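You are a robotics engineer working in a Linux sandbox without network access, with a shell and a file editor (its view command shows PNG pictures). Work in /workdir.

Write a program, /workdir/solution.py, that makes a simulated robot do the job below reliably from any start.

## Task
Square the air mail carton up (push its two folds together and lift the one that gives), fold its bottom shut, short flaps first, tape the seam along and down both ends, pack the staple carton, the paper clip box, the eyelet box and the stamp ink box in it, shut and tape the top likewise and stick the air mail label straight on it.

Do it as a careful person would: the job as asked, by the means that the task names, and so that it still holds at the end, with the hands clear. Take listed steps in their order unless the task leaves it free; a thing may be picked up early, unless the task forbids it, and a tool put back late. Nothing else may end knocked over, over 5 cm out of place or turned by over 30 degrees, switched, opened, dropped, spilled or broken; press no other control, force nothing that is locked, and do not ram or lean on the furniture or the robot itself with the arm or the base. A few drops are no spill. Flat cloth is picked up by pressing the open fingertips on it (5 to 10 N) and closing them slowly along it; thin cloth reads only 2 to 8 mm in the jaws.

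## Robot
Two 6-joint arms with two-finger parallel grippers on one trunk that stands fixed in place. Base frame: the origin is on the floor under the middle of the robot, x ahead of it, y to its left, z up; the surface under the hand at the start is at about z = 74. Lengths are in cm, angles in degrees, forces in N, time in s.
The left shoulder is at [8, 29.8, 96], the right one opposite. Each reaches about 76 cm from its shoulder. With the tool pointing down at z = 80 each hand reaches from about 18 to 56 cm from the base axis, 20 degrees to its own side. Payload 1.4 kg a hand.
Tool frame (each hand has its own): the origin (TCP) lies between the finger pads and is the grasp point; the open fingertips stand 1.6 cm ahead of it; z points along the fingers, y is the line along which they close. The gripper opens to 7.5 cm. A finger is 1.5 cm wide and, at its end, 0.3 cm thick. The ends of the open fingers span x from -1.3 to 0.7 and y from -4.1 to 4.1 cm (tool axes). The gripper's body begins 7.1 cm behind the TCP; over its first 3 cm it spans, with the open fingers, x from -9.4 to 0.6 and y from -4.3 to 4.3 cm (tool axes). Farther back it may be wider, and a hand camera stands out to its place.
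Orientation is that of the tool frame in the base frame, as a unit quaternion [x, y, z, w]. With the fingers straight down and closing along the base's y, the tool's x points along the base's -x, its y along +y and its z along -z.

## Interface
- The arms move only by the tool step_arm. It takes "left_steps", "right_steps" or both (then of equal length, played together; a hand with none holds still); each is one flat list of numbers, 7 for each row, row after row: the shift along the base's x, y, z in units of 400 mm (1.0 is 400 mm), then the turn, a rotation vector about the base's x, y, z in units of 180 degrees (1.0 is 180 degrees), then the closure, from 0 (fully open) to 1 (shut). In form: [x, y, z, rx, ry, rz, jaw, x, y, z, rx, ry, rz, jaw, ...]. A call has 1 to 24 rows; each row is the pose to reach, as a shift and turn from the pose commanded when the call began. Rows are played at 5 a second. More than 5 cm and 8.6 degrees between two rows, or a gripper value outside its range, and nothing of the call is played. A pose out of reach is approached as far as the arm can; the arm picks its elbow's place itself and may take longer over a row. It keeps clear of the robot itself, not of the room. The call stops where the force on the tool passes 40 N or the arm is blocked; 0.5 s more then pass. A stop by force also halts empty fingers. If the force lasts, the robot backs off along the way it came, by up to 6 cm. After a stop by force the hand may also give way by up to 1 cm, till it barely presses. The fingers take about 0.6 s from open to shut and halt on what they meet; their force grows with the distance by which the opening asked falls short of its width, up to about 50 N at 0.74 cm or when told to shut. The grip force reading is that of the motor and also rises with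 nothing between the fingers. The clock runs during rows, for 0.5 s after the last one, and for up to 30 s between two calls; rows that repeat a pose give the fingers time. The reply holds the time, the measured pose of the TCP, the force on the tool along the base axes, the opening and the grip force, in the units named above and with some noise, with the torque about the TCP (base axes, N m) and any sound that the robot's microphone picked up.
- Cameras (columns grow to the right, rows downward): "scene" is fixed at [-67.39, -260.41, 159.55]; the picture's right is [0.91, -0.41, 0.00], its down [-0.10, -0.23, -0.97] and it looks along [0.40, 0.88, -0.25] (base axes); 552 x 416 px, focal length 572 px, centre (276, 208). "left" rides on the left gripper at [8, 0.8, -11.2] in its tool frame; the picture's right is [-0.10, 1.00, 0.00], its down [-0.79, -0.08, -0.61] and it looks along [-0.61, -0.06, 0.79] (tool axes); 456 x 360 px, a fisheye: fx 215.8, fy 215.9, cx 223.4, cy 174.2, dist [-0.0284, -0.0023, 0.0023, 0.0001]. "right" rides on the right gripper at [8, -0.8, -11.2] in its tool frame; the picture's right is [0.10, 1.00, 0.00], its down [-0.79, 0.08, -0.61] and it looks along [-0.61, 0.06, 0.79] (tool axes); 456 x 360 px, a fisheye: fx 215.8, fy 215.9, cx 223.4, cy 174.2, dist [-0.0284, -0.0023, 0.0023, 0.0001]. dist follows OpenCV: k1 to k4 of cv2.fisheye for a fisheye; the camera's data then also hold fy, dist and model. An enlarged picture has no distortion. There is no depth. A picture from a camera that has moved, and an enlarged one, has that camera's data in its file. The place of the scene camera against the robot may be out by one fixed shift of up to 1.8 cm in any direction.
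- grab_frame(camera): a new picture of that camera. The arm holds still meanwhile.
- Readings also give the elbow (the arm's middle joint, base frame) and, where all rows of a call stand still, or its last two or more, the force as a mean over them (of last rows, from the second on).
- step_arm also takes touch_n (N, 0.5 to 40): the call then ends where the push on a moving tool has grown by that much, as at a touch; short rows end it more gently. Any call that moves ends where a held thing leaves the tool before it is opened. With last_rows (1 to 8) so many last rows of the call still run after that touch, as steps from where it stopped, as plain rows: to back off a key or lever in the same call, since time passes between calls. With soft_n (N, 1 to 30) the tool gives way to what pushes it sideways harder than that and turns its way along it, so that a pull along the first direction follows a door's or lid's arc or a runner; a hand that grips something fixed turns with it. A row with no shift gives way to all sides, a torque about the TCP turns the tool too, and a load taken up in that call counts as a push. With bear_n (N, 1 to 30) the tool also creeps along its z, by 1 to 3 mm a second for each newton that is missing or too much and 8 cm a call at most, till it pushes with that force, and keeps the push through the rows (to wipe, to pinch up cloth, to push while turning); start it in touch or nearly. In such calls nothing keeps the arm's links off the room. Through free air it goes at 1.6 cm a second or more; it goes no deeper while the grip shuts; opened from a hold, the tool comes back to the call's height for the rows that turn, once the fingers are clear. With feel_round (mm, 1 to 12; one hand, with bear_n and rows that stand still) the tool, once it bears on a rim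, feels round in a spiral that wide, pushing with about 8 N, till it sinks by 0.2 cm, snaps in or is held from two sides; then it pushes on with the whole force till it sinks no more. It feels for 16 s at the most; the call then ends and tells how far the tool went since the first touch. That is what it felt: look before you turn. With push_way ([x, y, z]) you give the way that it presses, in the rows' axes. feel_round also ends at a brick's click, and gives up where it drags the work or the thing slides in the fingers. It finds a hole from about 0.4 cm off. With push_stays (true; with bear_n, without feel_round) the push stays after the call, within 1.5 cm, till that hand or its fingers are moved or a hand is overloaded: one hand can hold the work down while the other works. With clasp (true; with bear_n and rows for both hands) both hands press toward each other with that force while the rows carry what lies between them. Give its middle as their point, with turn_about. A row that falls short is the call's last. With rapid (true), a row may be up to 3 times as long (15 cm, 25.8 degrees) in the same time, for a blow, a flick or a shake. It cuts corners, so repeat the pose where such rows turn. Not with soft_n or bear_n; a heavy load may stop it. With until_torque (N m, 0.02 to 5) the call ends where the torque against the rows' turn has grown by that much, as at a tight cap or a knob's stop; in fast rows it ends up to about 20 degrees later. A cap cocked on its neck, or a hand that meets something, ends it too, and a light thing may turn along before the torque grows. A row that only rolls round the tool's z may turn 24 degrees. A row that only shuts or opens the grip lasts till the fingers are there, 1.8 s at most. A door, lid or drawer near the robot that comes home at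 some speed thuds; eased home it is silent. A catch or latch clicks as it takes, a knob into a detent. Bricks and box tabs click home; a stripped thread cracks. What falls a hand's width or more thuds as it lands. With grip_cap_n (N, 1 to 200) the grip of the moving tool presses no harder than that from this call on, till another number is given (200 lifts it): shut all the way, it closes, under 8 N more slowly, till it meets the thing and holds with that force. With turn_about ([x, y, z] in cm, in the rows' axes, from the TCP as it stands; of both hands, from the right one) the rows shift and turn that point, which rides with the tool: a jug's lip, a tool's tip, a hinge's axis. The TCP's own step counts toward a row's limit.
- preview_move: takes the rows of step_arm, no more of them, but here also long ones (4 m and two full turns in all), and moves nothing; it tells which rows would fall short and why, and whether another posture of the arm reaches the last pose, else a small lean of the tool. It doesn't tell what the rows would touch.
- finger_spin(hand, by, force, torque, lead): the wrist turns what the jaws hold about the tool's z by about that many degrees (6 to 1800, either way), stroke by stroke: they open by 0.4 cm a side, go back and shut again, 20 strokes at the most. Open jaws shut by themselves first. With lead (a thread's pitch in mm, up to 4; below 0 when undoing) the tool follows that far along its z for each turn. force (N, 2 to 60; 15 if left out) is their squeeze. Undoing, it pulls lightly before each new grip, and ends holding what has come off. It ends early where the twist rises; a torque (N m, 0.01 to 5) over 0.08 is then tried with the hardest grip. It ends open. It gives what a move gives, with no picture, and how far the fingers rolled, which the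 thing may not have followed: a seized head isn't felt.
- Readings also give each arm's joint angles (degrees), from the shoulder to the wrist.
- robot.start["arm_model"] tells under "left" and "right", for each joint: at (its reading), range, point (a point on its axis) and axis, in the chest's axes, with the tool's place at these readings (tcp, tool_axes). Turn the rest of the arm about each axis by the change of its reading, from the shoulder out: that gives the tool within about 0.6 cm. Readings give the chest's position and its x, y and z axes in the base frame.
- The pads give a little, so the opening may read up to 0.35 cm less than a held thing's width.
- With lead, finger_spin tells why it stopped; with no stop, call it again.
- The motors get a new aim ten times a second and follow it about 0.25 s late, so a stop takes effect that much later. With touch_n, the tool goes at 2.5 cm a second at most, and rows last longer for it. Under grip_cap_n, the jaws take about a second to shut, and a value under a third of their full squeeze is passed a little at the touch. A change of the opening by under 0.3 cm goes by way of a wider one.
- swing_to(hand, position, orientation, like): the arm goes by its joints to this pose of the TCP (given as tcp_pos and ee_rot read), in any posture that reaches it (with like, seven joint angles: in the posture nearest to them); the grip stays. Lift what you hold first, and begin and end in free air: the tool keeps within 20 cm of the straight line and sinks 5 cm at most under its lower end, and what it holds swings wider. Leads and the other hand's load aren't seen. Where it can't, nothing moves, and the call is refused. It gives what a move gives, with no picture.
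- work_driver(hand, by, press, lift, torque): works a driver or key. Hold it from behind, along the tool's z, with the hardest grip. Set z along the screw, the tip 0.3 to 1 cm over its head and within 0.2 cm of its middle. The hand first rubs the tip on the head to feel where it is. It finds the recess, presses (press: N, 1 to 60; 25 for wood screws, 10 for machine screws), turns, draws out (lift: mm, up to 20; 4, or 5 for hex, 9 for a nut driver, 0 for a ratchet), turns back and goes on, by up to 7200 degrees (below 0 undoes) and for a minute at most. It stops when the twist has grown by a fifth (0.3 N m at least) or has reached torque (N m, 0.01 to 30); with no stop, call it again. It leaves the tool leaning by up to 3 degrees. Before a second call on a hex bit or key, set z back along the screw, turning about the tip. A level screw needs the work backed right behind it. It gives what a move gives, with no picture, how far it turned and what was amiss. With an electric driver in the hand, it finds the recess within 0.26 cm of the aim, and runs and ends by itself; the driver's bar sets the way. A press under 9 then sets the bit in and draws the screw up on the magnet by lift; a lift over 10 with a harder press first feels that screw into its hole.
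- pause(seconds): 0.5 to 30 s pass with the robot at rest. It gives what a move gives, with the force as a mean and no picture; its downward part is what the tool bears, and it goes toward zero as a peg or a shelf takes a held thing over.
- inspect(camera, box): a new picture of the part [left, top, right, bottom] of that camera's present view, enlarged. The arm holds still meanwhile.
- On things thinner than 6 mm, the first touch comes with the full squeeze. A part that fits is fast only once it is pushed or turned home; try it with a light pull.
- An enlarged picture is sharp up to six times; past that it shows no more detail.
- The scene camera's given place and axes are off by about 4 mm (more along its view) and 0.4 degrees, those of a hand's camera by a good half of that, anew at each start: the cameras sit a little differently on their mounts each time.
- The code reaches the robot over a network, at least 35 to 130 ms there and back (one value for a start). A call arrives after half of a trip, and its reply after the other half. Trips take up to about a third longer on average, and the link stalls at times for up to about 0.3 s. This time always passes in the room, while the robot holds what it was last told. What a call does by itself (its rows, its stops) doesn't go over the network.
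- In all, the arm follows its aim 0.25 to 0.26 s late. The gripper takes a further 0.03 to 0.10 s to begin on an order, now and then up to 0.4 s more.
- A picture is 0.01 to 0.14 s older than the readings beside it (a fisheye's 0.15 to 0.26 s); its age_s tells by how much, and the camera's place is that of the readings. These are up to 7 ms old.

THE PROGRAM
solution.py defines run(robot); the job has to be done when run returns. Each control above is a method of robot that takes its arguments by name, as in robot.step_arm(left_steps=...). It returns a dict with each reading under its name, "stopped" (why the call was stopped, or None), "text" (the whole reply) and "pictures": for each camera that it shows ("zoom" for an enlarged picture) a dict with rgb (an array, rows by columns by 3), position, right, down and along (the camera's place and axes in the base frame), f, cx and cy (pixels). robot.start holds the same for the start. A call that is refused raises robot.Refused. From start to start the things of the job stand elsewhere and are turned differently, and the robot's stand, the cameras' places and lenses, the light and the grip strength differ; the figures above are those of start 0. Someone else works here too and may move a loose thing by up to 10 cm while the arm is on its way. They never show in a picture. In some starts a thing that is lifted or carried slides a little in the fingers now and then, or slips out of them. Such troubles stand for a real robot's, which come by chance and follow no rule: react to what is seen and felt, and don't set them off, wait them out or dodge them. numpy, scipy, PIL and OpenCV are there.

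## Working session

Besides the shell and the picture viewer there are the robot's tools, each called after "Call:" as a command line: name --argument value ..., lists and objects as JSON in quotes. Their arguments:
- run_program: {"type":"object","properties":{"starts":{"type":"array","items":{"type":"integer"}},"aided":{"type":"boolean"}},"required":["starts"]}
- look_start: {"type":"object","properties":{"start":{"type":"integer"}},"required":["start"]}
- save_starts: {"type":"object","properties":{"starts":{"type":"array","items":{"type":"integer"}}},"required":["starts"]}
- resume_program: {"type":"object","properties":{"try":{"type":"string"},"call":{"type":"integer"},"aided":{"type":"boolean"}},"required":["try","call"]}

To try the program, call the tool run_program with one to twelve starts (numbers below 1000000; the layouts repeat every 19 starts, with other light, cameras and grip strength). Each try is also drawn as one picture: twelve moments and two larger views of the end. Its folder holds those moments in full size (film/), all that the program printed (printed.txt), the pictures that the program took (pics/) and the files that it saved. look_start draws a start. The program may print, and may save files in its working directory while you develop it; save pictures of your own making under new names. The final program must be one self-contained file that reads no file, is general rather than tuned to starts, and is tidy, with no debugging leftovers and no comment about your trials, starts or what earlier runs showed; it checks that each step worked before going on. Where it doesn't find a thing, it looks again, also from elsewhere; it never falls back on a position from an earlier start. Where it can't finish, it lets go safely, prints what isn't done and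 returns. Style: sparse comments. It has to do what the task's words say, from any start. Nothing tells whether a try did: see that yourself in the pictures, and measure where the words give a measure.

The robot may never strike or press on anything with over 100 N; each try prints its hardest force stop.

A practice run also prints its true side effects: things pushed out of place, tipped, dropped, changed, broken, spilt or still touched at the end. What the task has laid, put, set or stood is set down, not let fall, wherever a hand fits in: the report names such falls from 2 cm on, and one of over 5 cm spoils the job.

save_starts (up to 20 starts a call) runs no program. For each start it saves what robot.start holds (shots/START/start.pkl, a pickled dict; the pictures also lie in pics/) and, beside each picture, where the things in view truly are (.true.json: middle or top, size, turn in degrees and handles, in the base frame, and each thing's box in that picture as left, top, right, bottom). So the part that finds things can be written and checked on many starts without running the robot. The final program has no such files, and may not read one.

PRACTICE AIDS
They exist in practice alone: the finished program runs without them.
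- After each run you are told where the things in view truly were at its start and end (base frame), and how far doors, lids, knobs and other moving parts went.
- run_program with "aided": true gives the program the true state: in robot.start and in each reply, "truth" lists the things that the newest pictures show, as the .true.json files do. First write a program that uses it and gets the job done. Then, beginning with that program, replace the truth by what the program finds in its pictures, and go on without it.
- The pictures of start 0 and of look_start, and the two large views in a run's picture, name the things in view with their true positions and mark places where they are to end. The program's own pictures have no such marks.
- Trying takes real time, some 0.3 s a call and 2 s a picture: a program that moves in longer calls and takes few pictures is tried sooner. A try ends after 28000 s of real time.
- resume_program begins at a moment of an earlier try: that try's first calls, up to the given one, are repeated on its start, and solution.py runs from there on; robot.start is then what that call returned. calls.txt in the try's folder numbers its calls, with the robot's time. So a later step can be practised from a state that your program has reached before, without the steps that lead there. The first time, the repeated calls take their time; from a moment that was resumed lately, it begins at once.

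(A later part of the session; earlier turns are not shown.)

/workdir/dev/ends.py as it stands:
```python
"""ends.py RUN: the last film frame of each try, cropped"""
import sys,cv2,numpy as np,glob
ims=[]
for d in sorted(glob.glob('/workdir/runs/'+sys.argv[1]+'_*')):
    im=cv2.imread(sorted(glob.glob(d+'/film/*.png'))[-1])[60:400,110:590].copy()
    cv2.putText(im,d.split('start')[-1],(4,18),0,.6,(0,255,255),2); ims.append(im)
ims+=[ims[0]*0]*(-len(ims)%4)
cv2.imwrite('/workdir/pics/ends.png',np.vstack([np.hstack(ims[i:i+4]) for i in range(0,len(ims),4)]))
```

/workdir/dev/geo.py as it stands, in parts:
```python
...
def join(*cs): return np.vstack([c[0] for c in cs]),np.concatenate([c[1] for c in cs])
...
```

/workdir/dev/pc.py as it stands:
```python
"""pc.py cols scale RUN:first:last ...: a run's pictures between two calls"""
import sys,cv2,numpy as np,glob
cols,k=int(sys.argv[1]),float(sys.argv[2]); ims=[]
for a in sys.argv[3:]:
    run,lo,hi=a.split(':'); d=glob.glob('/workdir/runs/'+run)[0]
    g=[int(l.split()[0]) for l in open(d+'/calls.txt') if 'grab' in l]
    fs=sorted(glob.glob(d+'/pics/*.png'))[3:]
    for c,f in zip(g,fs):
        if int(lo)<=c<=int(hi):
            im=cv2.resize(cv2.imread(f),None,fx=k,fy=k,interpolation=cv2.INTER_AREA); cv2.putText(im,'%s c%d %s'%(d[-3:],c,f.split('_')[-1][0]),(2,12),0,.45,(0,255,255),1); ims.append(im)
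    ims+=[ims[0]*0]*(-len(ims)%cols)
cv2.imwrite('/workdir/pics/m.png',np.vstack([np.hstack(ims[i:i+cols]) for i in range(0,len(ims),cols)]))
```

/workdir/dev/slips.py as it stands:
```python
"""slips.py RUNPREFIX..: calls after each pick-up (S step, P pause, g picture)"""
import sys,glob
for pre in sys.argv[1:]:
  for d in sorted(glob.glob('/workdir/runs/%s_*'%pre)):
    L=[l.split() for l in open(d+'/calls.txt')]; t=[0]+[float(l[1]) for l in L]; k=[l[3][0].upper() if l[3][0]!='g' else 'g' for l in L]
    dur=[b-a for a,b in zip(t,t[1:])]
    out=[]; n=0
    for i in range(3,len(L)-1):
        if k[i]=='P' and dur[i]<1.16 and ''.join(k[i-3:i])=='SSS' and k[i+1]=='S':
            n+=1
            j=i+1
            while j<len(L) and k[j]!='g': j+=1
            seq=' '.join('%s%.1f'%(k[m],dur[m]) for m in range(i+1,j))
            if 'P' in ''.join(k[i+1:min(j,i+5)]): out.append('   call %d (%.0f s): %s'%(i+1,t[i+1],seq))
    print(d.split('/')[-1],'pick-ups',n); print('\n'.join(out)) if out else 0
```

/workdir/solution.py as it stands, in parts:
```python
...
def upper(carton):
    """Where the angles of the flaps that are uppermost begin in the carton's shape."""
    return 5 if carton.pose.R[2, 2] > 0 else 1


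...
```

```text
truly, at the start (base frame, cm): staple carton middle [25.3, 45.2, 75.5], turned 171.0 degrees; air mail carton inside top [35.5, 12.0, 81.3], turned -90.0 degrees; paper clip box middle [31.0, 32.6, 75.2], turned -9.0 degrees; eyelet box middle [39.8, 26.4, 75.4], turned 95.0 degrees; stamp ink box middle [58.0, 14.7, 75.7], turned -166.0 degrees; air mail label middle [53.5, -40.0, 81.5], turned -90.0 degrees; air mail carton back bottom flap middle [31.4, -2.0, 75.1], turned to 0.0 degrees (shut 90.0, open 0.0); air mail carton right bottom flap middle [31.8, -5.5, 74.4], turned to -0.0 degrees (shut 90.0, open 0.0); air mail carton back wall middle [40.0, -2.0, 75.1], turned to 178.0 degrees (shut 90.0, open 0.0); air mail carton right wall middle [40.0, -5.5, 74.4], turned to 2.0 degrees (shut 90.0, open 0.0); air mail carton front bottom flap middle [31.4, 12.0, 74.2], turned to 0.0 degrees (shut 90.0, open 0.0); air mail carton left bottom flap middle [31.8, 15.5, 74.8], turned to 0.0 degrees (shut 90.0, open 0.0); air mail carton left wall middle [40.0, 15.5, 74.8], turned to 2.0 degrees (shut 90.0, open 0.0); air mail carton back top flap middle [48.6, -2.0, 75.1], turned to 0.0 degrees (shut 90.0, open 0.0); air mail carton left top flap middle [48.2, 15.5, 74.8], turned to 0.0 degrees (shut 90.0, open 0.0); blue tape gun middle [39.9, -26.6, 76.9], turned 10.0 degrees
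truly, at the end (base frame, cm): air mail carton middle [50.1, 0.5, 79.2], turned -103.0 degrees; air mail label middle [45.9, 1.0, 84.5], turned -13.0 degrees; blue tape gun middle [40.0, -26.5, 76.9], turned 10.0 degrees; air mail carton left top flap middle [44.7, 8.7, 83.8], turned to 92.1 degrees (shut 90.0, open 0.0); air mail carton left wall middle [45.3, 12.2, 79.2], turned to 87.3 degrees (shut 90.0, open 0.0); label feeder middle [56.1, -40.0, 77.7], turned -90.0 degrees; air mail carton right wall middle [40.7, -8.7, 79.2], turned to 87.3 degrees (shut 90.0, open 0.0); air mail carton right top flap middle [41.3, -5.2, 83.9], turned to 90.8 degrees (shut 90.0, open 0.0); air mail carton back top flap middle [39.4, 2.2, 84.3], turned to 90.0 degrees (shut 90.0, open 0.0); air mail carton back wall middle [35.9, 3.0, 79.2], turned to 92.7 degrees (shut 90.0, open 0.0); air mail carton front top flap middle [46.6, 1.3, 84.3], turned to 90.3 degrees (shut 90.0, open 0.0); air mail carton back bottom flap middle [39.4, 2.2, 74.2], turned to 90.0 degrees (shut 90.0, open 0.0)
truly, parts that move: air mail carton back bottom flap turns from 90 (shut) to 0 (open) degrees: 0 at the start, 0 to 90.4 on the way, 90 at the end; air mail carton right bottom flap turns from 90 (shut) to 0 (open) degrees: -0 at the start, -0 to 153.3 on the way, 89.7 at the end; air mail carton back wall turns from 90 (shut) to 0 (open) degrees: 178 at the start, 45 to 178 on the way, 92.7 at the end; air mail carton right wall turns from 90 (shut) to 0 (open) degrees: 2 at the start, 2 to 135 on the way, 87.3 at the end; air mail carton front bottom flap turns from 90 (shut) to 0 (open) degrees: 0 at the start, 0 to 90.4 on the way, 90 at the end; air mail carton left bottom flap turns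 from 90 (shut) to 0 (open) degrees: 0 at the start, 0 to 152 on the way, 89.7 at the end; air mail carton left wall turns from 90 (shut) to 0 (open) degrees: 2 at the start, 2 to 135 on the way, 87.3 at the end; air mail carton back top flap turns from 90 (shut) to 0 (open) degrees: 0 at the start, -9.8 to 90.4 on the way, 90 at the end
The carton is packed, taped and labelled.

start 279: the program ran to its end; ended at 896 s after 490 calls; force stops 0; side effects: none; picture: runs/078_start279/film.png
truly, at the start (base frame, cm): staple carton middle [24.4, 31.7, 75.5], turned 136.0 degrees; air mail carton inside top [34.6, 13.9, 81.3], turned -129.0 degrees; paper clip box middle [43.9, 41.5, 75.2], turned 27.0 degrees; eyelet box middle [41.8, 29.4, 75.4], turned -91.0 degrees; stamp ink box middle [54.7, 22.1, 75.7], turned 177.0 degrees; air mail label middle [56.9, -44.9, 81.5], turned -74.0 degrees; air mail carton back wall middle [29.2, 0.2, 75.1], turned to 178.0 degrees (shut 90.0, open 0.0); air mail carton right wall middle [26.9, -2.5, 74.4], turned to 2.0 degrees (shut 90.0, open 0.0); air mail carton back bottom flap middle [22.5, 5.7, 75.1], turned to 0.0 degrees (shut 90.0, open 0.0); air mail carton right bottom flap middle [20.6, 2.7, 74.4], turned to -0.0 degrees (shut 90.0, open 0.0); air mail carton back top flap middle [35.8, -5.3, 75.1], turned to 0.0 degrees (shut 90.0, open 0.0); air mail carton right top flap middle [33.3, -7.7, 74.4], turned to -0.0 degrees (shut 90.0, open 0.0); air mail carton left bottom flap middle [33.9, 19.0, 74.8], turned to 0.0 degrees (shut 90.0, open 0.0); air mail carton front bottom flap middle [31.4, 16.5, 74.2], turned to 0.0 degrees (shut 90.0, open 0.0); air mail carton left wall middle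 [40.3, 13.7, 74.8], turned to 2.0 degrees (shut 90.0, open 0.0); air mail carton front top flap middle [44.7, 5.5, 74.2], turned to 0.0 degrees (shut 90.0, open 0.0)
truly, at the end (base frame, cm): air mail carton middle [50.0, 0.5, 79.2], turned -103.0 degrees; air mail label middle [45.3, 0.4, 84.5], turned -13.0 degrees; blue tape gun middle [35.1, -40.3, 76.9], turned 0.0 degrees; air mail carton left top flap middle [44.6, 8.7, 83.7], turned to 93.5 degrees (shut 90.0, open 0.0); air mail carton left wall middle [45.2, 12.2, 79.2], turned to 87.3 degrees (shut 90.0, open 0.0); air mail carton right wall middle [40.5, -8.6, 79.2], turned to 87.3 degrees (shut 90.0, open 0.0); air mail carton right top flap middle [41.2, -5.1, 83.9], turned to 90.1 degrees (shut 90.0, open 0.0); air mail carton back top flap middle [39.3, 2.3, 84.3], turned to 90.0 degrees (shut 90.0, open 0.0); label feeder middle [59.4, -44.2, 77.7], turned -74.0 degrees; air mail carton back wall middle [35.8, 3.1, 79.2], turned to 92.7 degrees (shut 90.0, open 0.0); air mail carton front top flap middle [46.5, 1.3, 84.3], turned to 90.3 degrees (shut 90.0, open 0.0); air mail carton back bottom flap middle [39.3, 2.3, 74.2], turned to 90.0 degrees (shut 90.0, open 0.0)
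truly, parts that move: air mail carton back wall turns from 90 (shut) to 0 (open) degrees: 178 at the start, 45 to 178 on the way, 92.7 at the end; air mail carton right wall turns from 90 (shut) to 0 (open) degrees: 2 at the start, 2 to 135 on the way, 87.3 at the end; air mail carton back bottom flap turns from 90 (shut) to 0 (open) degrees: 0 at the start, 0 to 90.4 on the way, 90 at the end; air mail carton right bottom flap turns from 90 (shut) to 0 (open) degrees: -0 at the start, -0 to 151.9 on the way, 89.7 at the end; air mail carton back top flap turns from 90 (shut) to 0 (open) degrees: 0 at the start, -10.8 to 90.4 on the way, 90 at the end; air mail carton right top flap turns from 90 (shut) to 0 (open) degrees: -0 at the start, -1.5 to 148.8 on the way, 90.1 at the end; air mail carton left bottom flap turns from 90 (shut) to 0 (open) degrees: 0 at the start, 0 to 152.9 on the way, 89.7 at the end; air mail carton front bottom flap turns from 90 (shut) to 0 (open) degrees: 0 at the start, 0 to 90.4 on the way, 90 at the end
The carton is packed, taped and labelled.

start 280: the program ran to its end; ended at 855 s after 461 calls; force stops 0; side effects: none; picture: runs/078_start280/film.png
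truly, at the start (base frame, cm): air mail carton middle [40.5, 12.9, 74.2], turned 9.0 degrees; staple carton middle [40.3, 33.8, 75.5], turned 138.0 degrees; air mail carton inside top [41.2, 8.5, 81.3], turned 9.0 degrees; paper clip box middle [47.9, 49.9, 75.2], turned -19.0 degrees; eyelet box middle [57.3, 40.4, 75.4], turned 151.0 degrees; stamp ink box middle [68.6, 34.4, 75.7], turned -130.0 degrees; air mail label middle [69.7, -32.7, 81.5], turned -111.0 degrees; air mail carton left bottom flap middle [38.3, 4.2, 74.8], turned to 0.0 degrees (shut 90.0, open 0.0); air mail carton left wall middle [37.0, 12.4, 74.8], turned to 2.0 degrees (shut 90.0, open 0.0); air mail carton front bottom flap middle [41.8, 4.4, 74.2], turned to 0.0 degrees (shut 90.0, open 0.0); air mail carton left top flap middle [35.7, 20.5, 74.8], turned to 0.0 degrees (shut 90.0, open 0.0); air mail carton front top flap middle [39.1, 21.5, 74.2], turned to 0.0 degrees (shut 90.0, open 0.0); air mail carton back bottom flap middle [55.6, 6.6, 75.1], turned to 0.0 degrees (shut 90.0, open 0.0); air mail carton back wall middle [54.3, 15.1, 75.1], turned to 178.0 degrees (shut 90.0, open 0.0); blue tape gun middle [47.0, -25.4, 76.9], turned 3.0 degrees; air mail carton right bottom flap middle [59.1, 7.5, 74.4], turned to -0.0 degrees (shut 90.0, open 0.0)
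truly, at the end (base frame, cm): air mail carton middle [49.2, 1.7, 79.2], turned -93.0 degrees; air mail label middle [44.6, 0.9, 84.5], turned -5.0 degrees; blue tape gun middle [47.2, -25.3, 76.9], turned 2.0 degrees; air mail carton left wall middle [42.5, 12.4, 79.2], turned to 87.3 degrees (shut 90.0, open 0.0); air mail carton left top flap middle [42.5, 8.8, 83.8], turned to 92.3 degrees (shut 90.0, open 0.0); air mail carton right wall middle [41.6, -8.9, 79.2], turned to 87.3 degrees (shut 90.0, open 0.0); air mail carton right top flap middle [41.6, -5.4, 83.9], turned to 90.1 degrees (shut 90.0, open 0.0); air mail carton back top flap middle [38.4, 1.6, 84.3], turned to 90.0 degrees (shut 90.0, open 0.0); air mail carton back wall middle [34.9, 1.7, 79.2], turned to 92.7 degrees (shut 90.0, open 0.0); air mail carton front top flap middle [45.7, 1.9, 84.3], turned to 90.3 degrees (shut 90.0, open 0.0); air mail carton back bottom flap middle [38.4, 1.6, 74.2], turned to 90.0 degrees (shut 90.0, open 0.0)
truly, parts that move: air mail carton left bottom flap turns from 90 (shut) to 0 (open) degrees: 0 at the start, 0 to 153.3 on the way, 89.7 at the end; air mail carton left wall turns from 90 (shut) to 0 (open) degrees: 2 at the start, 2 to 135 on the way, 87.3 at the end; air mail carton front bottom flap turns from 90 (shut) to 0 (open) degrees: 0 at the start, 0 to 90.4 on the way, 90 at the end; air mail carton left top flap turns from 90 (shut) to 0 (open) degrees: 0 at the start, 0 to 153.4 on the way, 92.3 at the end; air mail carton front top flap turns from 90 (shut) to 0 (open) degrees: 0 at the start, -6.9 to 90.4 on the way, 90.3 at the end; air mail carton back bottom flap turns from 90 (shut) to 0 (open) degrees: 0 at the start, 0 to 90.4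 on the way, 90 at the end; air mail carton back wall turns from 90 (shut) to 0 (open) degrees: 178 at the start, 45 to 178 on the way, 92.7 at the end; air mail carton right bottom flap turns from 90 (shut) to 0 (open) degrees: -0 at the start, -0.2 to 151.2 on the way, 89.7 at the end
The carton is packed, taped and labelled.

start 281: the program ran to its end; ended at 897 s after 473 calls; force stops 0; side effects: none; picture: runs/078_start281/film.png
truly, at the start (base frame, cm): air mail carton middle [36.2, 4.0, 74.2], turned -61.0 degrees; staple carton middle [55.2, 34.6, 75.5], turned 37.0 degrees; air mail carton inside top [32.3, 1.8, 81.3], turned -61.0 degrees; paper clip box middle [24.0, 30.7, 75.2], turned 117.0 degrees; eyelet box middle [34.9, 25.6, 75.4], turned -20.0 degrees; stamp ink box middle [41.9, 40.2, 75.7], turned 157.0 degrees; air mail label middle [41.8, -48.8, 81.5], turned -113.0 degrees; air mail carton front bottom flap middle [28.7, -0.2, 74.2], turned to 0.0 degrees (shut 90.0, open 0.0); air mail carton left bottom flap middle [27.3, 3.1, 74.8], turned to 0.0 degrees (shut 90.0, open 0.0); air mail carton back bottom flap middle [35.5, -12.4, 75.1], turned to 0.0 degrees (shut 90.0, open 0.0); air mail carton right bottom flap middle [37.5, -15.3, 74.4], turned to -0.0 degrees (shut 90.0, open 0.0); air mail carton left wall middle [34.5, 7.1, 74.8], turned to 2.0 degrees (shut 90.0, open 0.0); air mail carton back wall middle [43.0, -8.2, 75.1], turned to 178.0 degrees (shut 90.0, open 0.0); air mail carton right wall middle [44.8, -11.3, 74.4], turned to 2.0 degrees (shut 90.0, open 0.0); air mail carton left top flap middle [41.7, 11.1, 74.8], turned to 0.0 degrees (shut 90.0, open 0.0); air mail carton front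 top flap middle [43.7, 8.2, 74.2], turned to 0.0 degrees (shut 90.0, open 0.0)
truly, at the end (base frame, cm): air mail carton middle [49.6, -0.9, 79.2], turned -112.0 degrees; air mail label middle [45.2, 0.2, 84.5], turned -23.0 degrees; label feeder middle [44.2, -49.9, 77.7], turned -113.0 degrees; blue tape gun middle [46.2, -29.1, 76.9], turned 0.0 degrees; air mail carton left top flap middle [45.8, 8.1, 83.8], turned to 92.4 degrees (shut 90.0, open 0.0); air mail carton right wall middle [38.8, -8.3, 79.2], turned to 87.3 degrees (shut 90.0, open 0.0); air mail carton left wall middle [47.0, 11.5, 79.2], turned to 87.3 degrees (shut 90.0, open 0.0); air mail carton right top flap middle [40.0, -4.9, 83.9], turned to 90.5 degrees (shut 90.0, open 0.0); air mail carton back top flap middle [39.4, 2.7, 84.3], turned to 89.9 degrees (shut 90.0, open 0.0); air mail carton back wall middle [36.1, 4.0, 79.2], turned to 92.7 degrees (shut 90.0, open 0.0); air mail carton front top flap middle [46.3, 0.5, 84.3], turned to 90.3 degrees (shut 90.0, open 0.0)
truly, parts that move: air mail carton front bottom flap turns from 90 (shut) to 0 (open) degrees: 0 at the start, 0 to 90.4 on the way, 90 at the end; air mail carton left bottom flap turns from 90 (shut) to 0 (open) degrees: 0 at the start, 0 to 151.7 on the way, 89.7 at the end; air mail carton back bottom flap turns from 90 (shut) to 0 (open) degrees: 0 at the start, 0 to 90.4 on the way, 90 at the end; air mail carton right bottom flap turns from 90 (shut) to 0 (open) degrees: -0 at the start, -0 to 152.4 on the way, 89.7 at the end; air mail carton left wall turns from 90 (shut) to 0 (open) degrees: 2 at the start, 2 to 135 on the way, 87.3 at the end; air mail carton back wall turns from 90 (shut) to 0 (open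) degrees: 178 at the start, 45 to 178 on the way, 92.7 at the end; air mail carton right wall turns from 90 (shut) to 0 (open) degrees: 2 at the start, 2 to 135 on the way, 87.3 at the end; air mail carton left top flap turns from 90 (shut) to 0 (open) degrees: 0 at the start, 0 to 153.3 on the way, 92.4 at the end
The carton is packed, taped and labelled.

start 282: the program ran to its end; ended at 937 s after 509 calls; force stops 0; side effects: none; picture: runs/078_start282/film.png
truly, at the start (base frame, cm): air mail carton middle [38.9, 4.5, 74.2], turned -80.0 degrees; staple carton middle [62.9, 28.4, 75.5], turned 180.0 degrees; air mail carton inside top [34.5, 3.7, 81.3], turned -80.0 degrees; paper clip box middle [49.2, 22.0, 75.2], turned 11.0 degrees; eyelet box middle [55.6, 40.8, 75.4], turned -86.0 degrees; stamp ink box middle [67.7, 17.1, 75.7], turned 90.0 degrees; air mail label middle [68.0, -34.3, 81.5], turned -63.0 degrees; air mail carton back bottom flap middle [33.0, -10.8, 75.1], turned to 0.0 degrees (shut 90.0, open 0.0); air mail carton right bottom flap middle [34.0, -14.2, 74.4], turned to -0.0 degrees (shut 90.0, open 0.0); air mail carton back wall middle [41.5, -9.3, 75.1], turned to 178.0 degrees (shut 90.0, open 0.0); air mail carton right wall middle [42.1, -12.7, 74.4], turned to 2.0 degrees (shut 90.0, open 0.0); air mail carton front bottom flap middle [30.4, 2.9, 74.2], turned to 0.0 degrees (shut 90.0, open 0.0); air mail carton left bottom flap middle [30.2, 6.5, 74.8], turned to 0.0 degrees (shut 90.0, open 0.0); air mail carton back top flap middle [50.0, -7.7, 75.1], turned to 0.0 degrees (shut 90.0, open 0.0); air mail carton left wall middle [38.3, 8.0, 74.8], turned to 2.0 degrees (shut 90.0, open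 0.0); blue tape gun middle [43.6, -27.6, 76.9], turned 5.0 degrees
truly, at the end (base frame, cm): air mail carton middle [50.1, 0.6, 79.2], turned -103.0 degrees; air mail label middle [46.1, 0.8, 84.5], turned -14.0 degrees; blue tape gun middle [43.6, -27.3, 76.9], turned 6.0 degrees; air mail carton left top flap middle [44.7, 8.8, 83.8], turned to 91.6 degrees (shut 90.0, open 0.0); air mail carton left wall middle [45.3, 12.3, 79.2], turned to 87.3 degrees (shut 90.0, open 0.0); air mail carton right wall middle [40.7, -8.5, 79.2], turned to 87.3 degrees (shut 90.0, open 0.0); air mail carton right top flap middle [41.3, -5.0, 83.9], turned to 90.4 degrees (shut 90.0, open 0.0); air mail carton back top flap middle [39.4, 2.4, 84.3], turned to 89.9 degrees (shut 90.0, open 0.0); air mail carton back wall middle [36.0, 3.1, 79.2], turned to 92.7 degrees (shut 90.0, open 0.0); air mail carton front top flap middle [46.6, 1.4, 84.3], turned to 90.3 degrees (shut 90.0, open 0.0); air mail carton back bottom flap middle [39.4, 2.4, 74.2], turned to 90.0 degrees (shut 90.0, open 0.0)
truly, parts that move: air mail carton back bottom flap turns from 90 (shut) to 0 (open) degrees: 0 at the start, 0 to 90.4 on the way, 90 at the end; air mail carton right bottom flap turns from 90 (shut) to 0 (open) degrees: -0 at the start, -0 to 153 on the way, 89.7 at the end; air mail carton back wall turns from 90 (shut) to 0 (open) degrees: 178 at the start, 45 to 178 on the way, 92.7 at the end; air mail carton right wall turns from 90 (shut) to 0 (open) degrees: 2 at the start, 2 to 135 on the way, 87.3 at the end; air mail carton front bottom flap turns from 90 (shut) to 0 (open) degrees: 0 at the start, 0 to 90.4 on the way, 90 at the end; air mail carton left bottom flap turns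 from 90 (shut) to 0 (open) degrees: 0 at the start, 0 to 152.3 on the way, 89.7 at the end; air mail carton back top flap turns from 90 (shut) to 0 (open) degrees: 0 at the start, -10.6 to 90.4 on the way, 89.9 at the end; air mail carton left wall turns from 90 (shut) to 0 (open) degrees: 2 at the start, 2 to 135 on the way, 87.3 at the end
The carton is packed, taped and labelled.

start 283: the program ran to its end; ended at 959 s after 495 calls; force stops 0; side effects: none; picture: runs/078_start283/film.png
truly, at the start (base frame, cm): staple carton middle [30.2, 15.8, 75.5], turned 84.0 degrees; air mail carton inside top [48.5, -4.1, 81.3], turned 158.0 degrees; paper clip box middle [55.6, 34.3, 75.2], turned -170.0 degrees; eyelet box middle [42.1, 14.7, 75.4], turned -106.0 degrees; stamp ink box middle [38.2, 28.8, 75.7], turned -50.0 degrees; air mail label middle [52.9, -48.7, 81.5], turned -59.0 degrees; air mail carton back top flap middle [30.6, -10.9, 75.1], turned to 0.0 degrees (shut 90.0, open 0.0); blue tape gun middle [38.9, -30.4, 76.9], turned 4.0 degrees; air mail carton front top flap middle [43.5, -16.3, 74.2], turned to 0.0 degrees (shut 90.0, open 0.0); air mail carton left top flap middle [46.9, -17.2, 74.8], turned to 0.0 degrees (shut 90.0, open 0.0); air mail carton right top flap middle [27.5, -9.2, 74.4], turned to -0.0 degrees (shut 90.0, open 0.0); air mail carton back wall middle [33.9, -3.0, 75.1], turned to 178.0 degrees (shut 90.0, open 0.0); air mail carton left wall middle [50.1, -9.6, 74.8], turned to 2.0 degrees (shut 90.0, open 0.0); air mail carton right wall middle [30.6, -1.6, 74.4], turned to 2.0 degrees (shut 90.0, open 0.0); air mail carton back bottom flap middle [37.1, 5.0, 75.1], turned to 0.0 degrees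 (shut 90.0, open 0.0); air mail carton front bottom flap middle [50.1, -0.3, 74.2], turned to 0.0 degrees (shut 90.0, open 0.0)
truly, at the end (base frame, cm): air mail carton middle [50.1, 0.6, 79.2], turned -103.0 degrees; air mail label middle [45.1, 0.5, 84.5], turned -15.0 degrees; blue tape gun middle [38.7, -30.4, 76.9], turned 3.0 degrees; air mail carton left top flap middle [44.7, 8.8, 83.7], turned to 92.7 degrees (shut 90.0, open 0.0); air mail carton left wall middle [45.3, 12.3, 79.2], turned to 87.3 degrees (shut 90.0, open 0.0); air mail carton right wall middle [40.6, -8.5, 79.2], turned to 87.3 degrees (shut 90.0, open 0.0); label feeder middle [55.1, -47.4, 77.7], turned -59.0 degrees; air mail carton right top flap middle [41.3, -5.0, 83.9], turned to 90.3 degrees (shut 90.0, open 0.0); air mail carton back top flap middle [39.4, 2.4, 84.3], turned to 89.9 degrees (shut 90.0, open 0.0); air mail carton back wall middle [35.9, 3.2, 79.2], turned to 92.7 degrees (shut 90.0, open 0.0); air mail carton front top flap middle [46.6, 1.4, 84.3], turned to 90.4 degrees (shut 90.0, open 0.0); air mail carton back bottom flap middle [39.4, 2.4, 74.2], turned to 90.0 degrees (shut 90.0, open 0.0)
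truly, parts that move: air mail carton back top flap turns from 90 (shut) to 0 (open) degrees: 0 at the start, -9.7 to 90.4 on the way, 89.9 at the end; air mail carton front top flap turns from 90 (shut) to 0 (open) degrees: 0 at the start, -12.7 to 90.4 on the way, 90.4 at the end; air mail carton left top flap turns from 90 (shut) to 0 (open) degrees: 0 at the start, -0.6 to 154 on the way, 92.7 at the end; air mail carton right top flap turns from 90 (shut) to 0 (open) degrees: -0 at the start, -2.2 to 149.5 on the way, 90.3 at the end; air mail carton back wall turns from 90 (shut) to 0 (open) degrees: 178 at the start, 45 to 178 on the way, 92.7 at the end; air mail carton left wall turns from 90 (shut) to 0 (open) degrees: 2 at the start, 2 to 135 on the way, 87.3 at the end; air mail carton right wall turns from 90 (shut) to 0 (open) degrees: 2 at the start, 2 to 135 on the way, 87.3 at the end; air mail carton back bottom flap turns from 90 (shut) to 0 (open) degrees: 0 at the start, 0 to 90.4 on the way, 90 at the end
The carton is packed, taped and labelled.

start 284: the program ran to its end; ended at 947 s after 505 calls; force stops 0; side effects: none; picture: runs/078_start284/film.png
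truly, at the start (base frame, cm): air mail carton middle [35.6, 4.3, 74.2], turned -68.0 degrees; staple carton middle [43.1, 22.0, 75.5], turned 89.0 degrees; air mail carton inside top [31.5, 2.6, 81.3], turned -68.0 degrees; paper clip box middle [59.3, 27.5, 75.2], turned 130.0 degrees; eyelet box middle [54.3, 8.4, 75.4], turned 60.0 degrees; stamp ink box middle [58.7, 41.1, 75.7], turned -176.0 degrees; air mail label middle [49.0, -52.1, 81.5], turned -125.0 degrees; air mail carton back bottom flap middle [32.8, -11.9, 75.1], turned to 0.0 degrees (shut 90.0, open 0.0); air mail carton right bottom flap middle [34.5, -15.0, 74.4], turned to -0.0 degrees (shut 90.0, open 0.0); air mail carton back wall middle [40.8, -8.7, 75.1], turned to 178.0 degrees (shut 90.0, open 0.0); air mail carton left top flap middle [41.9, 10.6, 74.8], turned to 0.0 degrees (shut 90.0, open 0.0); air mail carton left wall middle [34.3, 7.5, 74.8], turned to 2.0 degrees (shut 90.0, open 0.0); air mail carton right wall middle [42.2, -12.0, 74.4], turned to 2.0 degrees (shut 90.0, open 0.0); air mail carton front bottom flap middle [27.6, 1.1, 74.2], turned to 0.0 degrees (shut 90.0, open 0.0); air mail carton front top flap middle [43.6, 7.5, 74.2], turned to 0.0 degrees (shut 90.0, open 0.0); air mail carton left bottom flap middle [26.7, 4.5, 74.8], turned to 0.0 degrees (shut 90.0, open 0.0)
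truly, at the end (base frame, cm): air mail carton middle [49.9, -0.7, 79.2], turned -112.0 degrees; air mail label middle [46.1, 0.5, 84.5], turned -23.0 degrees; blue tape gun middle [49.0, -37.9, 76.9], turned -5.0 degrees; air mail carton left top flap middle [46.0, 8.3, 83.8], turned to 91.2 degrees (shut 90.0, open 0.0); air mail carton right wall middle [39.1, -8.1, 79.2], turned to 87.2 degrees (shut 90.0, open 0.0); label feeder middle [51.1, -53.6, 77.7], turned -125.0 degrees; air mail carton left wall middle [47.2, 11.7, 79.2], turned to 87.2 degrees (shut 90.0, open 0.0); air mail carton right top flap middle [40.3, -4.7, 83.9], turned to 90.0 degrees (shut 90.0, open 0.0); air mail carton back top flap middle [39.7, 2.9, 84.3], turned to 89.9 degrees (shut 90.0, open 0.0); air mail carton back wall middle [36.4, 4.2, 79.2], turned to 92.8 degrees (shut 90.0, open 0.0); air mail carton right bottom flap middle [40.3, -4.7, 74.5], turned to 89.7 degrees (shut 90.0, open 0.0); air mail carton front top flap middle [46.6, 0.7, 84.3], turned to 90.3 degrees (shut 90.0, open 0.0); air mail carton back bottom flap middle [39.7, 2.9, 74.2], turned to 90.0 degrees (shut 90.0, open 0.0)
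truly, parts that move: air mail carton back bottom flap turns from 90 (shut) to 0 (open) degrees: 0 at the start, 0 to 90.4 on the way, 90 at the end; air mail carton right bottom flap turns from 90 (shut) to 0 (open) degrees: -0 at the start, -0 to 154.5 on the way, 89.7 at the end; air mail carton back wall turns from 90 (shut) to 0 (open) degrees: 178 at the start, 45 to 178 on the way, 92.8 at the end; air mail carton left top flap turns from 90 (shut) to 0 (open) degrees: 0 at the start, 0 to 151.3 on the way, 91.2 at the end; air mail carton left wall turns from 90 (shut) to 0 (open) degrees: 2 at the start, 2 to 135 on the way, 87.2 at the end; air mail carton right wall turns from 90 (shut) to 0 (open) degrees: 2 at the start, 2 to 135 on the way, 87.2 at the end; air mail carton front bottom flap turns from 90 (shut) to 0 (open) degrees: 0 at the start, 0 to 90.4 on the way, 90 at the end; air mail carton front top flap turns from 90 (shut) to 0 (open) degrees: 0 at the start, -15.9 to 90.4 on the way, 90.3 at the end
The carton is packed, taped and labelled.

start 285: the program ran to its end; ended at 882 s after 464 calls; force stops 0; side effects: none; picture: runs/078_start285/film.png
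truly, at the start (base frame, cm): air mail carton middle [40.4, 1.4, 74.2], turned -58.0 degrees; staple carton middle [49.0, 23.6, 75.5], turned -156.0 degrees; air mail carton inside top [36.6, -1.0, 81.3], turned -58.0 degrees; paper clip box middle [36.1, 44.4, 75.2], turned -136.0 degrees; eyelet box middle [49.4, 41.7, 75.4], turned 97.0 degrees; stamp ink box middle [58.1, 33.5, 75.7], turned -85.0 degrees; air mail label middle [56.2, -54.6, 81.5], turned -69.0 degrees; air mail carton left bottom flap middle [31.6, 0.0, 74.8], turned to 0.0 degrees (shut 90.0, open 0.0); air mail carton front bottom flap middle [33.1, -3.2, 74.2], turned to 0.0 degrees (shut 90.0, open 0.0); air mail carton left wall middle [38.6, 4.4, 74.8], turned to 2.0 degrees (shut 90.0, open 0.0); air mail carton back bottom flap middle [40.5, -15.0, 75.1], turned to 0.0 degrees (shut 90.0, open 0.0); air mail carton right bottom flap middle [42.7, -17.8, 74.4], turned to -0.0 degrees (shut 90.0, open 0.0); air mail carton back wall middle [47.8, -10.5, 75.1], turned to 178.0 degrees (shut 90.0, open 0.0); air mail carton left top flap middle [45.6, 8.7, 74.8], turned to 0.0 degrees (shut 90.0, open 0.0); air mail carton right wall middle [49.7, -13.5, 74.4], turned to 2.0 degrees (shut 90.0, open 0.0); air mail carton front top flap middle [47.8, 5.9, 74.2], turned to 0.0 degrees (shut 90.0, open 0.0)
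truly, at the end (base frame, cm): air mail carton middle [50.2, 0.4, 79.2], turned -103.0 degrees; air mail label middle [46.1, 0.3, 84.5], turned -13.0 degrees; blue tape gun middle [50.4, -36.4, 76.9], turned 0.0 degrees; air mail carton left top flap middle [44.8, 8.5, 83.8], turned to 92.0 degrees (shut 90.0, open 0.0); air mail carton left wall middle [45.4, 12.1, 79.2], turned to 87.3 degrees (shut 90.0, open 0.0); air mail carton right wall middle [40.8, -8.8, 79.2], turned to 87.3 degrees (shut 90.0, open 0.0); air mail carton right top flap middle [41.4, -5.3, 83.9], turned to 90.0 degrees (shut 90.0, open 0.0); air mail carton back top flap middle [39.5, 2.1, 84.3], turned to 90.0 degrees (shut 90.0, open 0.0); air mail carton back wall middle [36.0, 2.9, 79.2], turned to 92.7 degrees (shut 90.0, open 0.0); label feeder middle [58.6, -53.7, 77.7], turned -69.0 degrees; air mail carton front top flap middle [46.7, 1.2, 84.3], turned to 90.3 degrees (shut 90.0, open 0.0)
truly, parts that move: air mail carton left bottom flap turns from 90 (shut) to 0 (open) degrees: 0 at the start, 0 to 153.7 on the way, 89.7 at the end; air mail carton front bottom flap turns from 90 (shut) to 0 (open) degrees: 0 at the start, 0 to 90.4 on the way, 90 at the end; air mail carton left wall turns from 90 (shut) to 0 (open) degrees: 2 at the start, 2 to 135 on the way, 87.3 at the end; air mail carton back bottom flap turns from 90 (shut) to 0 (open) degrees: 0 at the start, 0 to 90.4 on the way, 90 at the end; air mail carton right bottom flap turns from 90 (shut) to 0 (open) degrees: -0 at the start, -0 to 151 on the way, 89.7 at the end; air mail carton back wall turns from 90 (shut) to 0 (open) degrees: 178 at the start, 45 to 178 on the way, 92.7 at the end; air mail carton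 left top flap turns from 90 (shut) to 0 (open) degrees: 0 at the start, 0 to 152.8 on the way, 92 at the end; air mail carton right wall turns from 90 (shut) to 0 (open) degrees: 2 at the start, 2 to 135 on the way, 87.3 at the end
The carton is packed, taped and labelled.

start 286: the program ran to its end; ended at 902 s after 480 calls; force stops 0; side effects: none; picture: runs/078_start286/film.png
truly, at the start (base frame, cm): air mail carton middle [25.1, 15.2, 74.2], turned -92.0 degrees; staple carton middle [22.6, 43.0, 75.5], turned -120.0 degrees; air mail carton inside top [20.6, 15.3, 81.3], turned -92.0 degrees; paper clip box middle [33.1, 40.1, 75.2], turned 62.0 degrees; eyelet box middle [50.4, 22.4, 75.4], turned -125.0 degrees; stamp ink box middle [46.8, 35.6, 75.7], turned -136.0 degrees; air mail label middle [43.5, -40.0, 81.5], turned -90.0 degrees; air mail carton back wall middle [24.7, 1.2, 75.1], turned to 178.0 degrees (shut 90.0, open 0.0); air mail carton back top flap middle [33.3, 0.9, 75.1], turned to 0.0 degrees (shut 90.0, open 0.0); air mail carton back bottom flap middle [16.0, 1.4, 75.1], turned to 0.0 degrees (shut 90.0, open 0.0); air mail carton front top flap middle [33.7, 14.9, 74.2], turned to 0.0 degrees (shut 90.0, open 0.0); air mail carton left wall middle [25.2, 18.7, 74.8], turned to 2.0 degrees (shut 90.0, open 0.0); air mail carton left top flap middle [33.4, 18.4, 74.8], turned to 0.0 degrees (shut 90.0, open 0.0); air mail carton front bottom flap middle [16.5, 15.4, 74.2], turned to 0.0 degrees (shut 90.0, open 0.0); air mail carton left bottom flap middle [17.0, 18.9, 74.8], turned to 0.0 degrees (shut 90.0, open 0.0); blue tape gun middle [29.9, -26.6, 76.9], turned 10.0 degrees
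truly, at the end (base frame, cm): air mail carton middle [50.1, 0.6, 79.2], turned -103.0 degrees; air mail label middle [45.4, 0.8, 84.5], turned -13.0 degrees; blue tape gun middle [29.9, -26.7, 76.9], turned 10.0 degrees; label feeder middle [46.1, -40.0, 77.7], turned -90.0 degrees; air mail carton left top flap middle [44.7, 8.7, 83.9], turned to 90.9 degrees (shut 90.0, open 0.0); air mail carton left wall middle [45.3, 12.2, 79.2], turned to 87.2 degrees (shut 90.0, open 0.0); air mail carton right wall middle [40.7, -8.6, 79.2], turned to 87.2 degrees (shut 90.0, open 0.0); air mail carton right top flap middle [41.3, -5.1, 83.8], turned to 91.2 degrees (shut 90.0, open 0.0); air mail carton back top flap middle [39.4, 2.3, 84.3], turned to 90.0 degrees (shut 90.0, open 0.0); air mail carton back wall middle [35.9, 3.0, 79.2], turned to 92.8 degrees (shut 90.0, open 0.0); air mail carton front top flap middle [46.6, 1.3, 84.3], turned to 90.3 degrees (shut 90.0, open 0.0)
truly, parts that move: air mail carton back wall turns from 90 (shut) to 0 (open) degrees: 178 at the start, 45 to 178 on the way, 92.8 at the end; air mail carton back top flap turns from 90 (shut) to 0 (open) degrees: 0 at the start, -11.2 to 90.4 on the way, 90 at the end; air mail carton back bottom flap turns from 90 (shut) to 0 (open) degrees: 0 at the start, 0 to 90.4 on the way, 90 at the end; air mail carton front top flap turns from 90 (shut) to 0 (open) degrees: 0 at the start, -7.6 to 90.4 on the way, 90.3 at the end; air mail carton left wall turns from 90 (shut) to 0 (open) degrees: 2 at the start, 2 to 135 on the way, 87.2 at the end; air mail carton left top flap turns from 90 (shut) to 0 (open) degrees: 0 at the start, -1.1 to 151.1 on the way, 90.9 at the end; air mail carton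 front bottom flap turns from 90 (shut) to 0 (open) degrees: 0 at the start, 0 to 90.4 on the way, 90 at the end; air mail carton left bottom flap turns from 90 (shut) to 0 (open) degrees: 0 at the start, 0 to 152.2 on the way, 89.7 at the end
The carton is packed, taped and labelled.
```

```bash
cd /workdir && cmp solution.py dev/final_v7.py && cmp solution.py runs/078_start275/solution.py; python3 dev/ends.py 078; python3 dev/slips.py 078 | grep -v "S2.0 S[45]\|S1.9 S[45]\|S2.1 S[45]\|S2.2 S5"; python3 - <<'E'
r='078_start276'
p='/workdir/runs/%s/calls.txt'%r
L=[l.split() for l in open(p)]; t=[0]+[float(l[1]) for l in L]
print(' '.join('%s%s%s'%('[%d]'%(i+1) if i%20==0 else '', 'g' if l[3][0]=='g' else l[3][0].upper(), '' if l[3][0]=='g' else '%.1f'%(t[i+1]-t[i])) for i,l in enumerate(L)))
E
```

```text
078_start275 pick-ups 12
078_start276 pick-ups 15
   call 247 (453 s): S1.3 S1.2 P1.3 S4.5 S4.4
   call 324 (577 s): S1.4 S2.3 P1.2 S4.7
078_start277 pick-ups 10
078_start278 pick-ups 8
078_start279 pick-ups 12
   call 147 (262 s): S2.3 P1.3 S0.8 S1.1 S0.8 S1.2 P1.2 S1.0
   call 358 (659 s): S2.2 S4.3 S4.1 P1.6
   call 466 (866 s): S2.1 P1.2 S0.8 S1.2 S0.8 S1.0 P1.3 S0.9
078_start280 pick-ups 9
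078_start281 pick-ups 11
078_start282 pick-ups 12
   call 246 (455 s): S1.4 S2.4 P1.3 S4.3
078_start283 pick-ups 2
078_start284 pick-ups 11
078_start285 pick-ups 10
078_start286 pick-ups 9
[1]S2.9 g g S1.7 g g S2.9 g g S2.7 g g S4.0 S3.6 g g S3.1 g g S3.9 [21]S3.5 g g S4.1 g g S11.8 S2.8 g S1.2 S1.6 S1.5 P1.0 S2.0 S2.7 S1.4 S1.3 S0.8 S1.0 S1.1 [41]g S2.6 S3.2 g S1.0 S1.6 S2.2 P1.0 S1.4 S1.7 S1.2 S1.3 S0.8 S1.0 S0.9 g S4.9 g S1.0 S1.6 [61]S2.2 P1.0 S1.4 S5.0 S4.5 S1.2 S1.3 S0.8 S1.0 S0.9 g S3.5 g S1.1 S1.6 S1.7 P1.1 S1.3 S2.7 S1.2 [81]S1.4 S0.7 S1.0 S1.0 g S4.0 g g S2.3 S2.4 S1.4 g g S1.3 g g S2.3 S1.6 S1.4 g [101]g S2.3 g g S1.3 S1.5 S3.4 S2.0 S1.2 S3.6 S1.6 S2.6 S1.7 S3.2 P4.5 S3.2 S1.0 S2.9 g g [121]S5.2 g g S2.4 S5.1 S1.1 S2.2 S5.0 g g S3.2 g g S2.3 S2.8 P12.5 S2.8 S3.2 g g [141]S5.3 g g S1.4 S4.4 P8.6 S3.1 S4.6 g g S3.4 g g S1.0 S2.0 S4.4 S1.0 S0.9 S2.2 g [161]g S5.0 S4.6 g S1.2 S1.6 S1.1 P1.1 S2.0 S5.6 S5.4 P1.5 g S3.0 g g S1.3 S1.7 S1.2 S1.2 [181]g S2.0 S4.3 S4.1 S4.2 S2.4 S1.5 S3.0 S4.2 S4.8 S4.6 S2.1 S5.0 S2.0 S2.6 S5.4 S5.2 S1.4 S1.3 S0.8 [201]S1.8 S1.2 g S5.2 g g S3.2 g g S1.0 S2.0 S4.4 S1.0 S1.0 S2.1 g g S3.0 g g [221]S5.0 g g S2.4 S5.2 S1.2 S2.2 S5.0 g g S5.3 g g S2.5 S5.2 S1.1 S2.2 S5.0 g g [241]S1.2 S4.8 g S1.0 S1.5 S2.2 P1.1 S1.3 S1.2 P1.3 S4.5 S4.4 g g S0.9 S1.1 g S1.2 P1.3 S0.9 [261]g S3.1 P1.3 S0.9 g g S1.9 S4.8 g S1.0 S1.5 S4.2 S0.7 S1.2 S1.0 S4.9 g g S1.8 S4.9 [281]g S1.0 S1.5 S2.2 P1.0 S1.4 S4.7 S4.3 g g g S3.0 S2.4 S0.7 S1.3 S3.4 g S0.9 S4.9 g [301]S1.0 S1.5 S2.2 P1.0 S1.4 S3.9 S3.5 g g g S2.6 S2.4 S0.7 S1.0 S3.4 g S0.9 S3.5 S3.3 g [321]S1.0 S1.5 S2.3 P1.0 S1.4 S2.3 P1.2 S4.7 g g S0.8 S1.0 g S2.2 P1.3 S0.9 g S3.1 P1.2 S1.0 [341]g g S1.3 S2.7 g S1.0 S1.6 S2.3 P1.1 S1.4 S3.5 S3.3 g g g S2.6 S2.4 S0.8 S1.3 S3.4 [361]g S0.8 S3.9 S3.8 g S0.9 S1.6 S2.2 P1.0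 S1.4 S3.2 S3.2 g g g S2.7 S2.4 S1.0 S0.9 S3.4 [381]g S3.0 g g S3.1 P3.6 S1.7 S5.1 S4.5 g g S2.3 S2.7 P12.6 S2.8 S3.1 g g S5.1 g [401]g S1.5 S4.4 P8.5 S3.0 S5.0 g g S3.4 g g S1.0 S2.0 S4.4 S0.9 S1.0 S2.2 g g S5.0 [421]S4.6 g S1.2 S1.6 S1.1 P1.1 S2.0 S4.5 S4.2 P1.5 g S1.8 S4.8 S4.5 S1.4 S1.4 S0.7 S1.4 S1.2 g [441]S5.0 S4.5 g S1.2 S1.5 S1.0 P1.0 S2.0 S0.9 S1.4 S1.3 S0.8 S1.8 S1.1 g S5.1 S4.6 g S1.2 S1.5 [461]S1.5 P1.0 S2.0 S4.5 S4.1 P1.6 g S3.0 g g S1.3 S1.8 S1.1 S1.2 g S2.2 S4.3 S4.1 S4.2 S2.4 [481]S1.5 S3.0 S4.1 S4.9 S4.5 S2.0 S5.0 S1.9 S2.7 S4.7 S4.6 S1.4 S1.3 S0.8 S1.0 S1.1 g S5.1 g g [501]S3.2 g g S1.0 S2.0 S4.0 S0.9 S1.0 S2.2 g g S3.0 g g S3.3 g g S1.0 S2.0 S1.4 [521]S0.9 S1.0 S2.2 g g S4.7 S4.0 S3.5 g S3.0 S0.7 S1.3 S0.8 S1.2 S0.8 S1.3 S0.9 S0.8 S2.2 S2.3 [541]g S4.3 S3.9 S1.5 g g S2.1 S3.8 S1.8 S2.8 S3.1 S1.2 S2.6 S1.6 S3.4 S2.9 S4.0 S3.6 S2.4 S4.0 [561]g g S3.0 g S1.3 S1.5 S1.5 P1.0 S2.0 S2.7 S1.4 S1.4 S0.7 S1.4 S1.2 g S2.4
```

View /workdir/pics/ends.png

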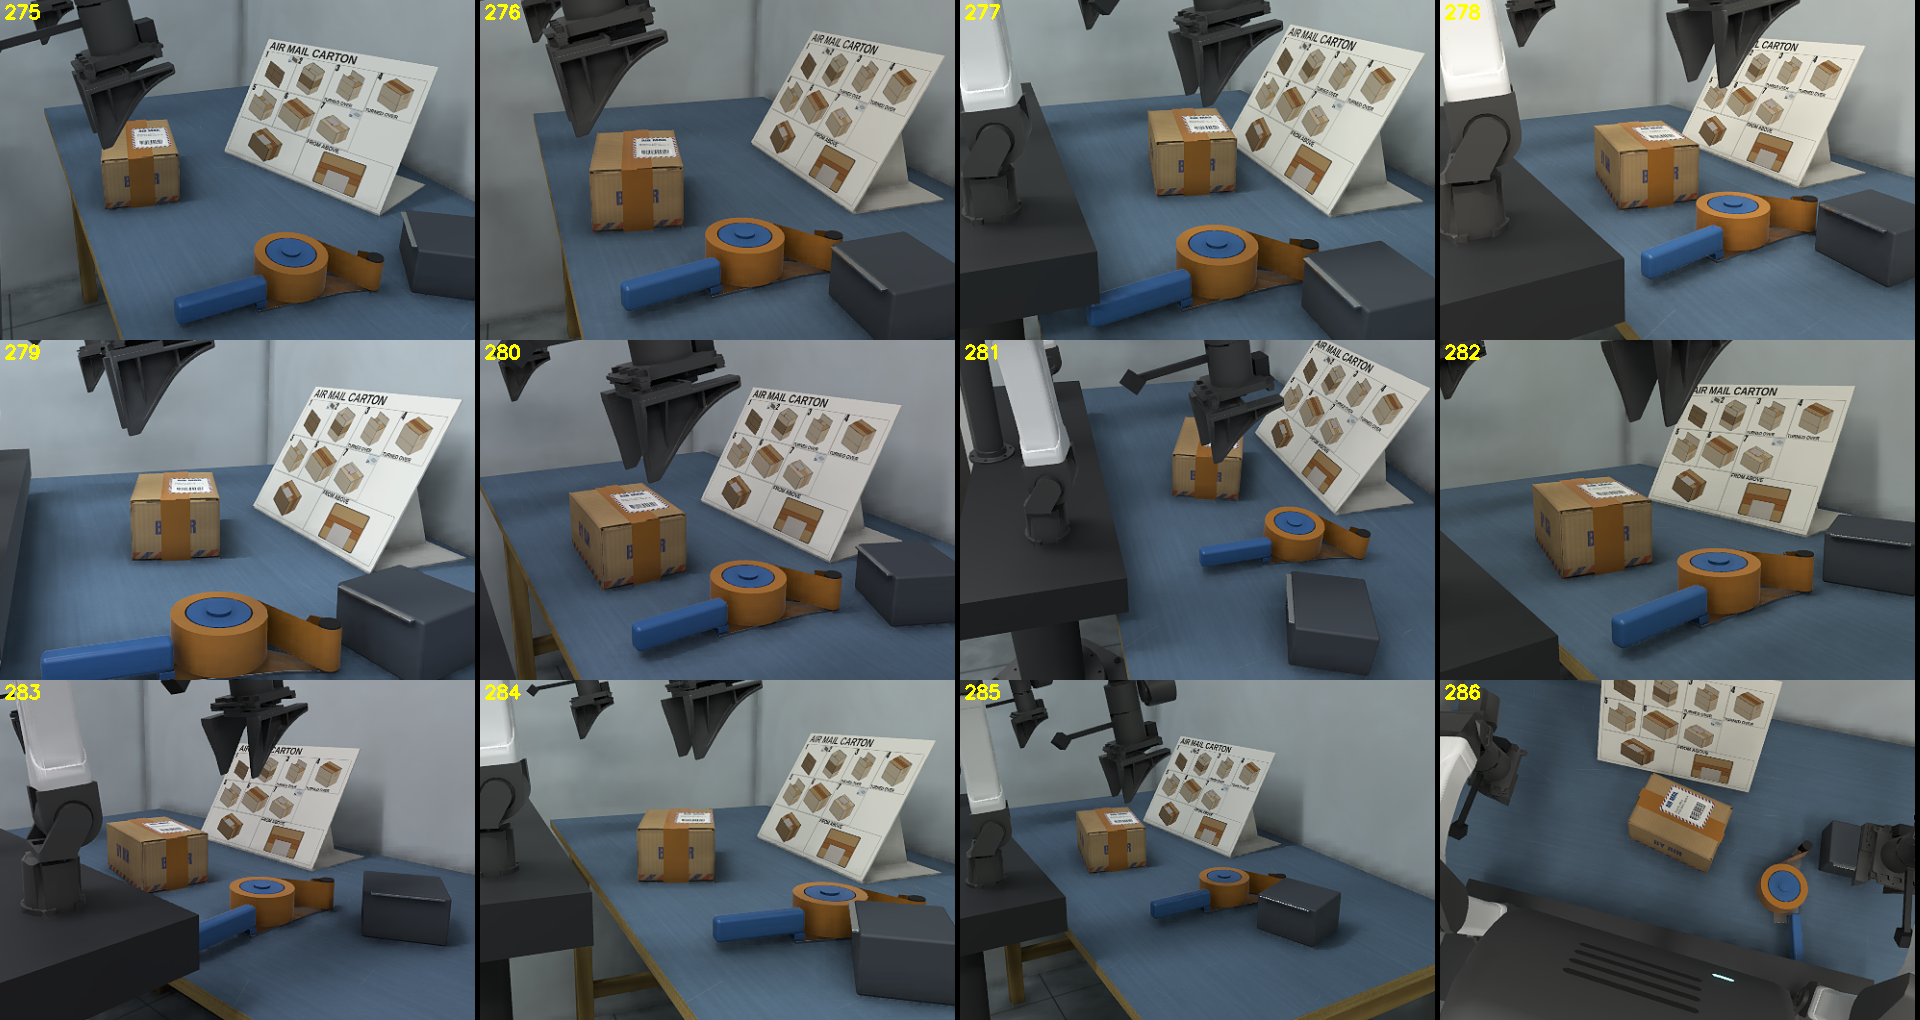

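```bash
cd /workdir && python3 - <<'E'
import glob,cv2,numpy as np
top,ends=[],[]
for d in sorted(glob.glob('runs/078_*')):
    L=[l.split() for l in open(d+'/calls.txt')]; t=[0]+[float(l[1]) for l in L]
    g=[i for i,l in enumerate(L) if l[3][0]=='g']; fs=dict(zip(g,sorted(glob.glob(d+'/pics/*.png'))[3:]))
    trip=[i for i in g if i+1 in fs and i+2 in fs][-1]
    def put(i,to):
        im=cv2.imread(fs[i]); im=cv2.resize(im,None,fx=.7,fy=.7,interpolation=cv2.INTER_AREA); cv2.putText(im,'%s c%d'%(d[-3:],i+1),(2,14),0,.5,(0,255,255),1); to.append(im)
    put([i for i in g if i>trip+2][0],top)
    put([i for i in g if 'left' in fs[i]][-1],ends)
ims=top+ends
cv2.imwrite('pics/chk.png',np.vstack([np.hstack(ims[i:i+6]) for i in range(0,24,6)]))
E
python3 dev/pc.py 6 0.7 078_start276:243:262 078_start276:320:338 078_start282:241:262 078_start279:142:158 078_start279:461:476 078_start276:422:456
```

```text
(no output)
```

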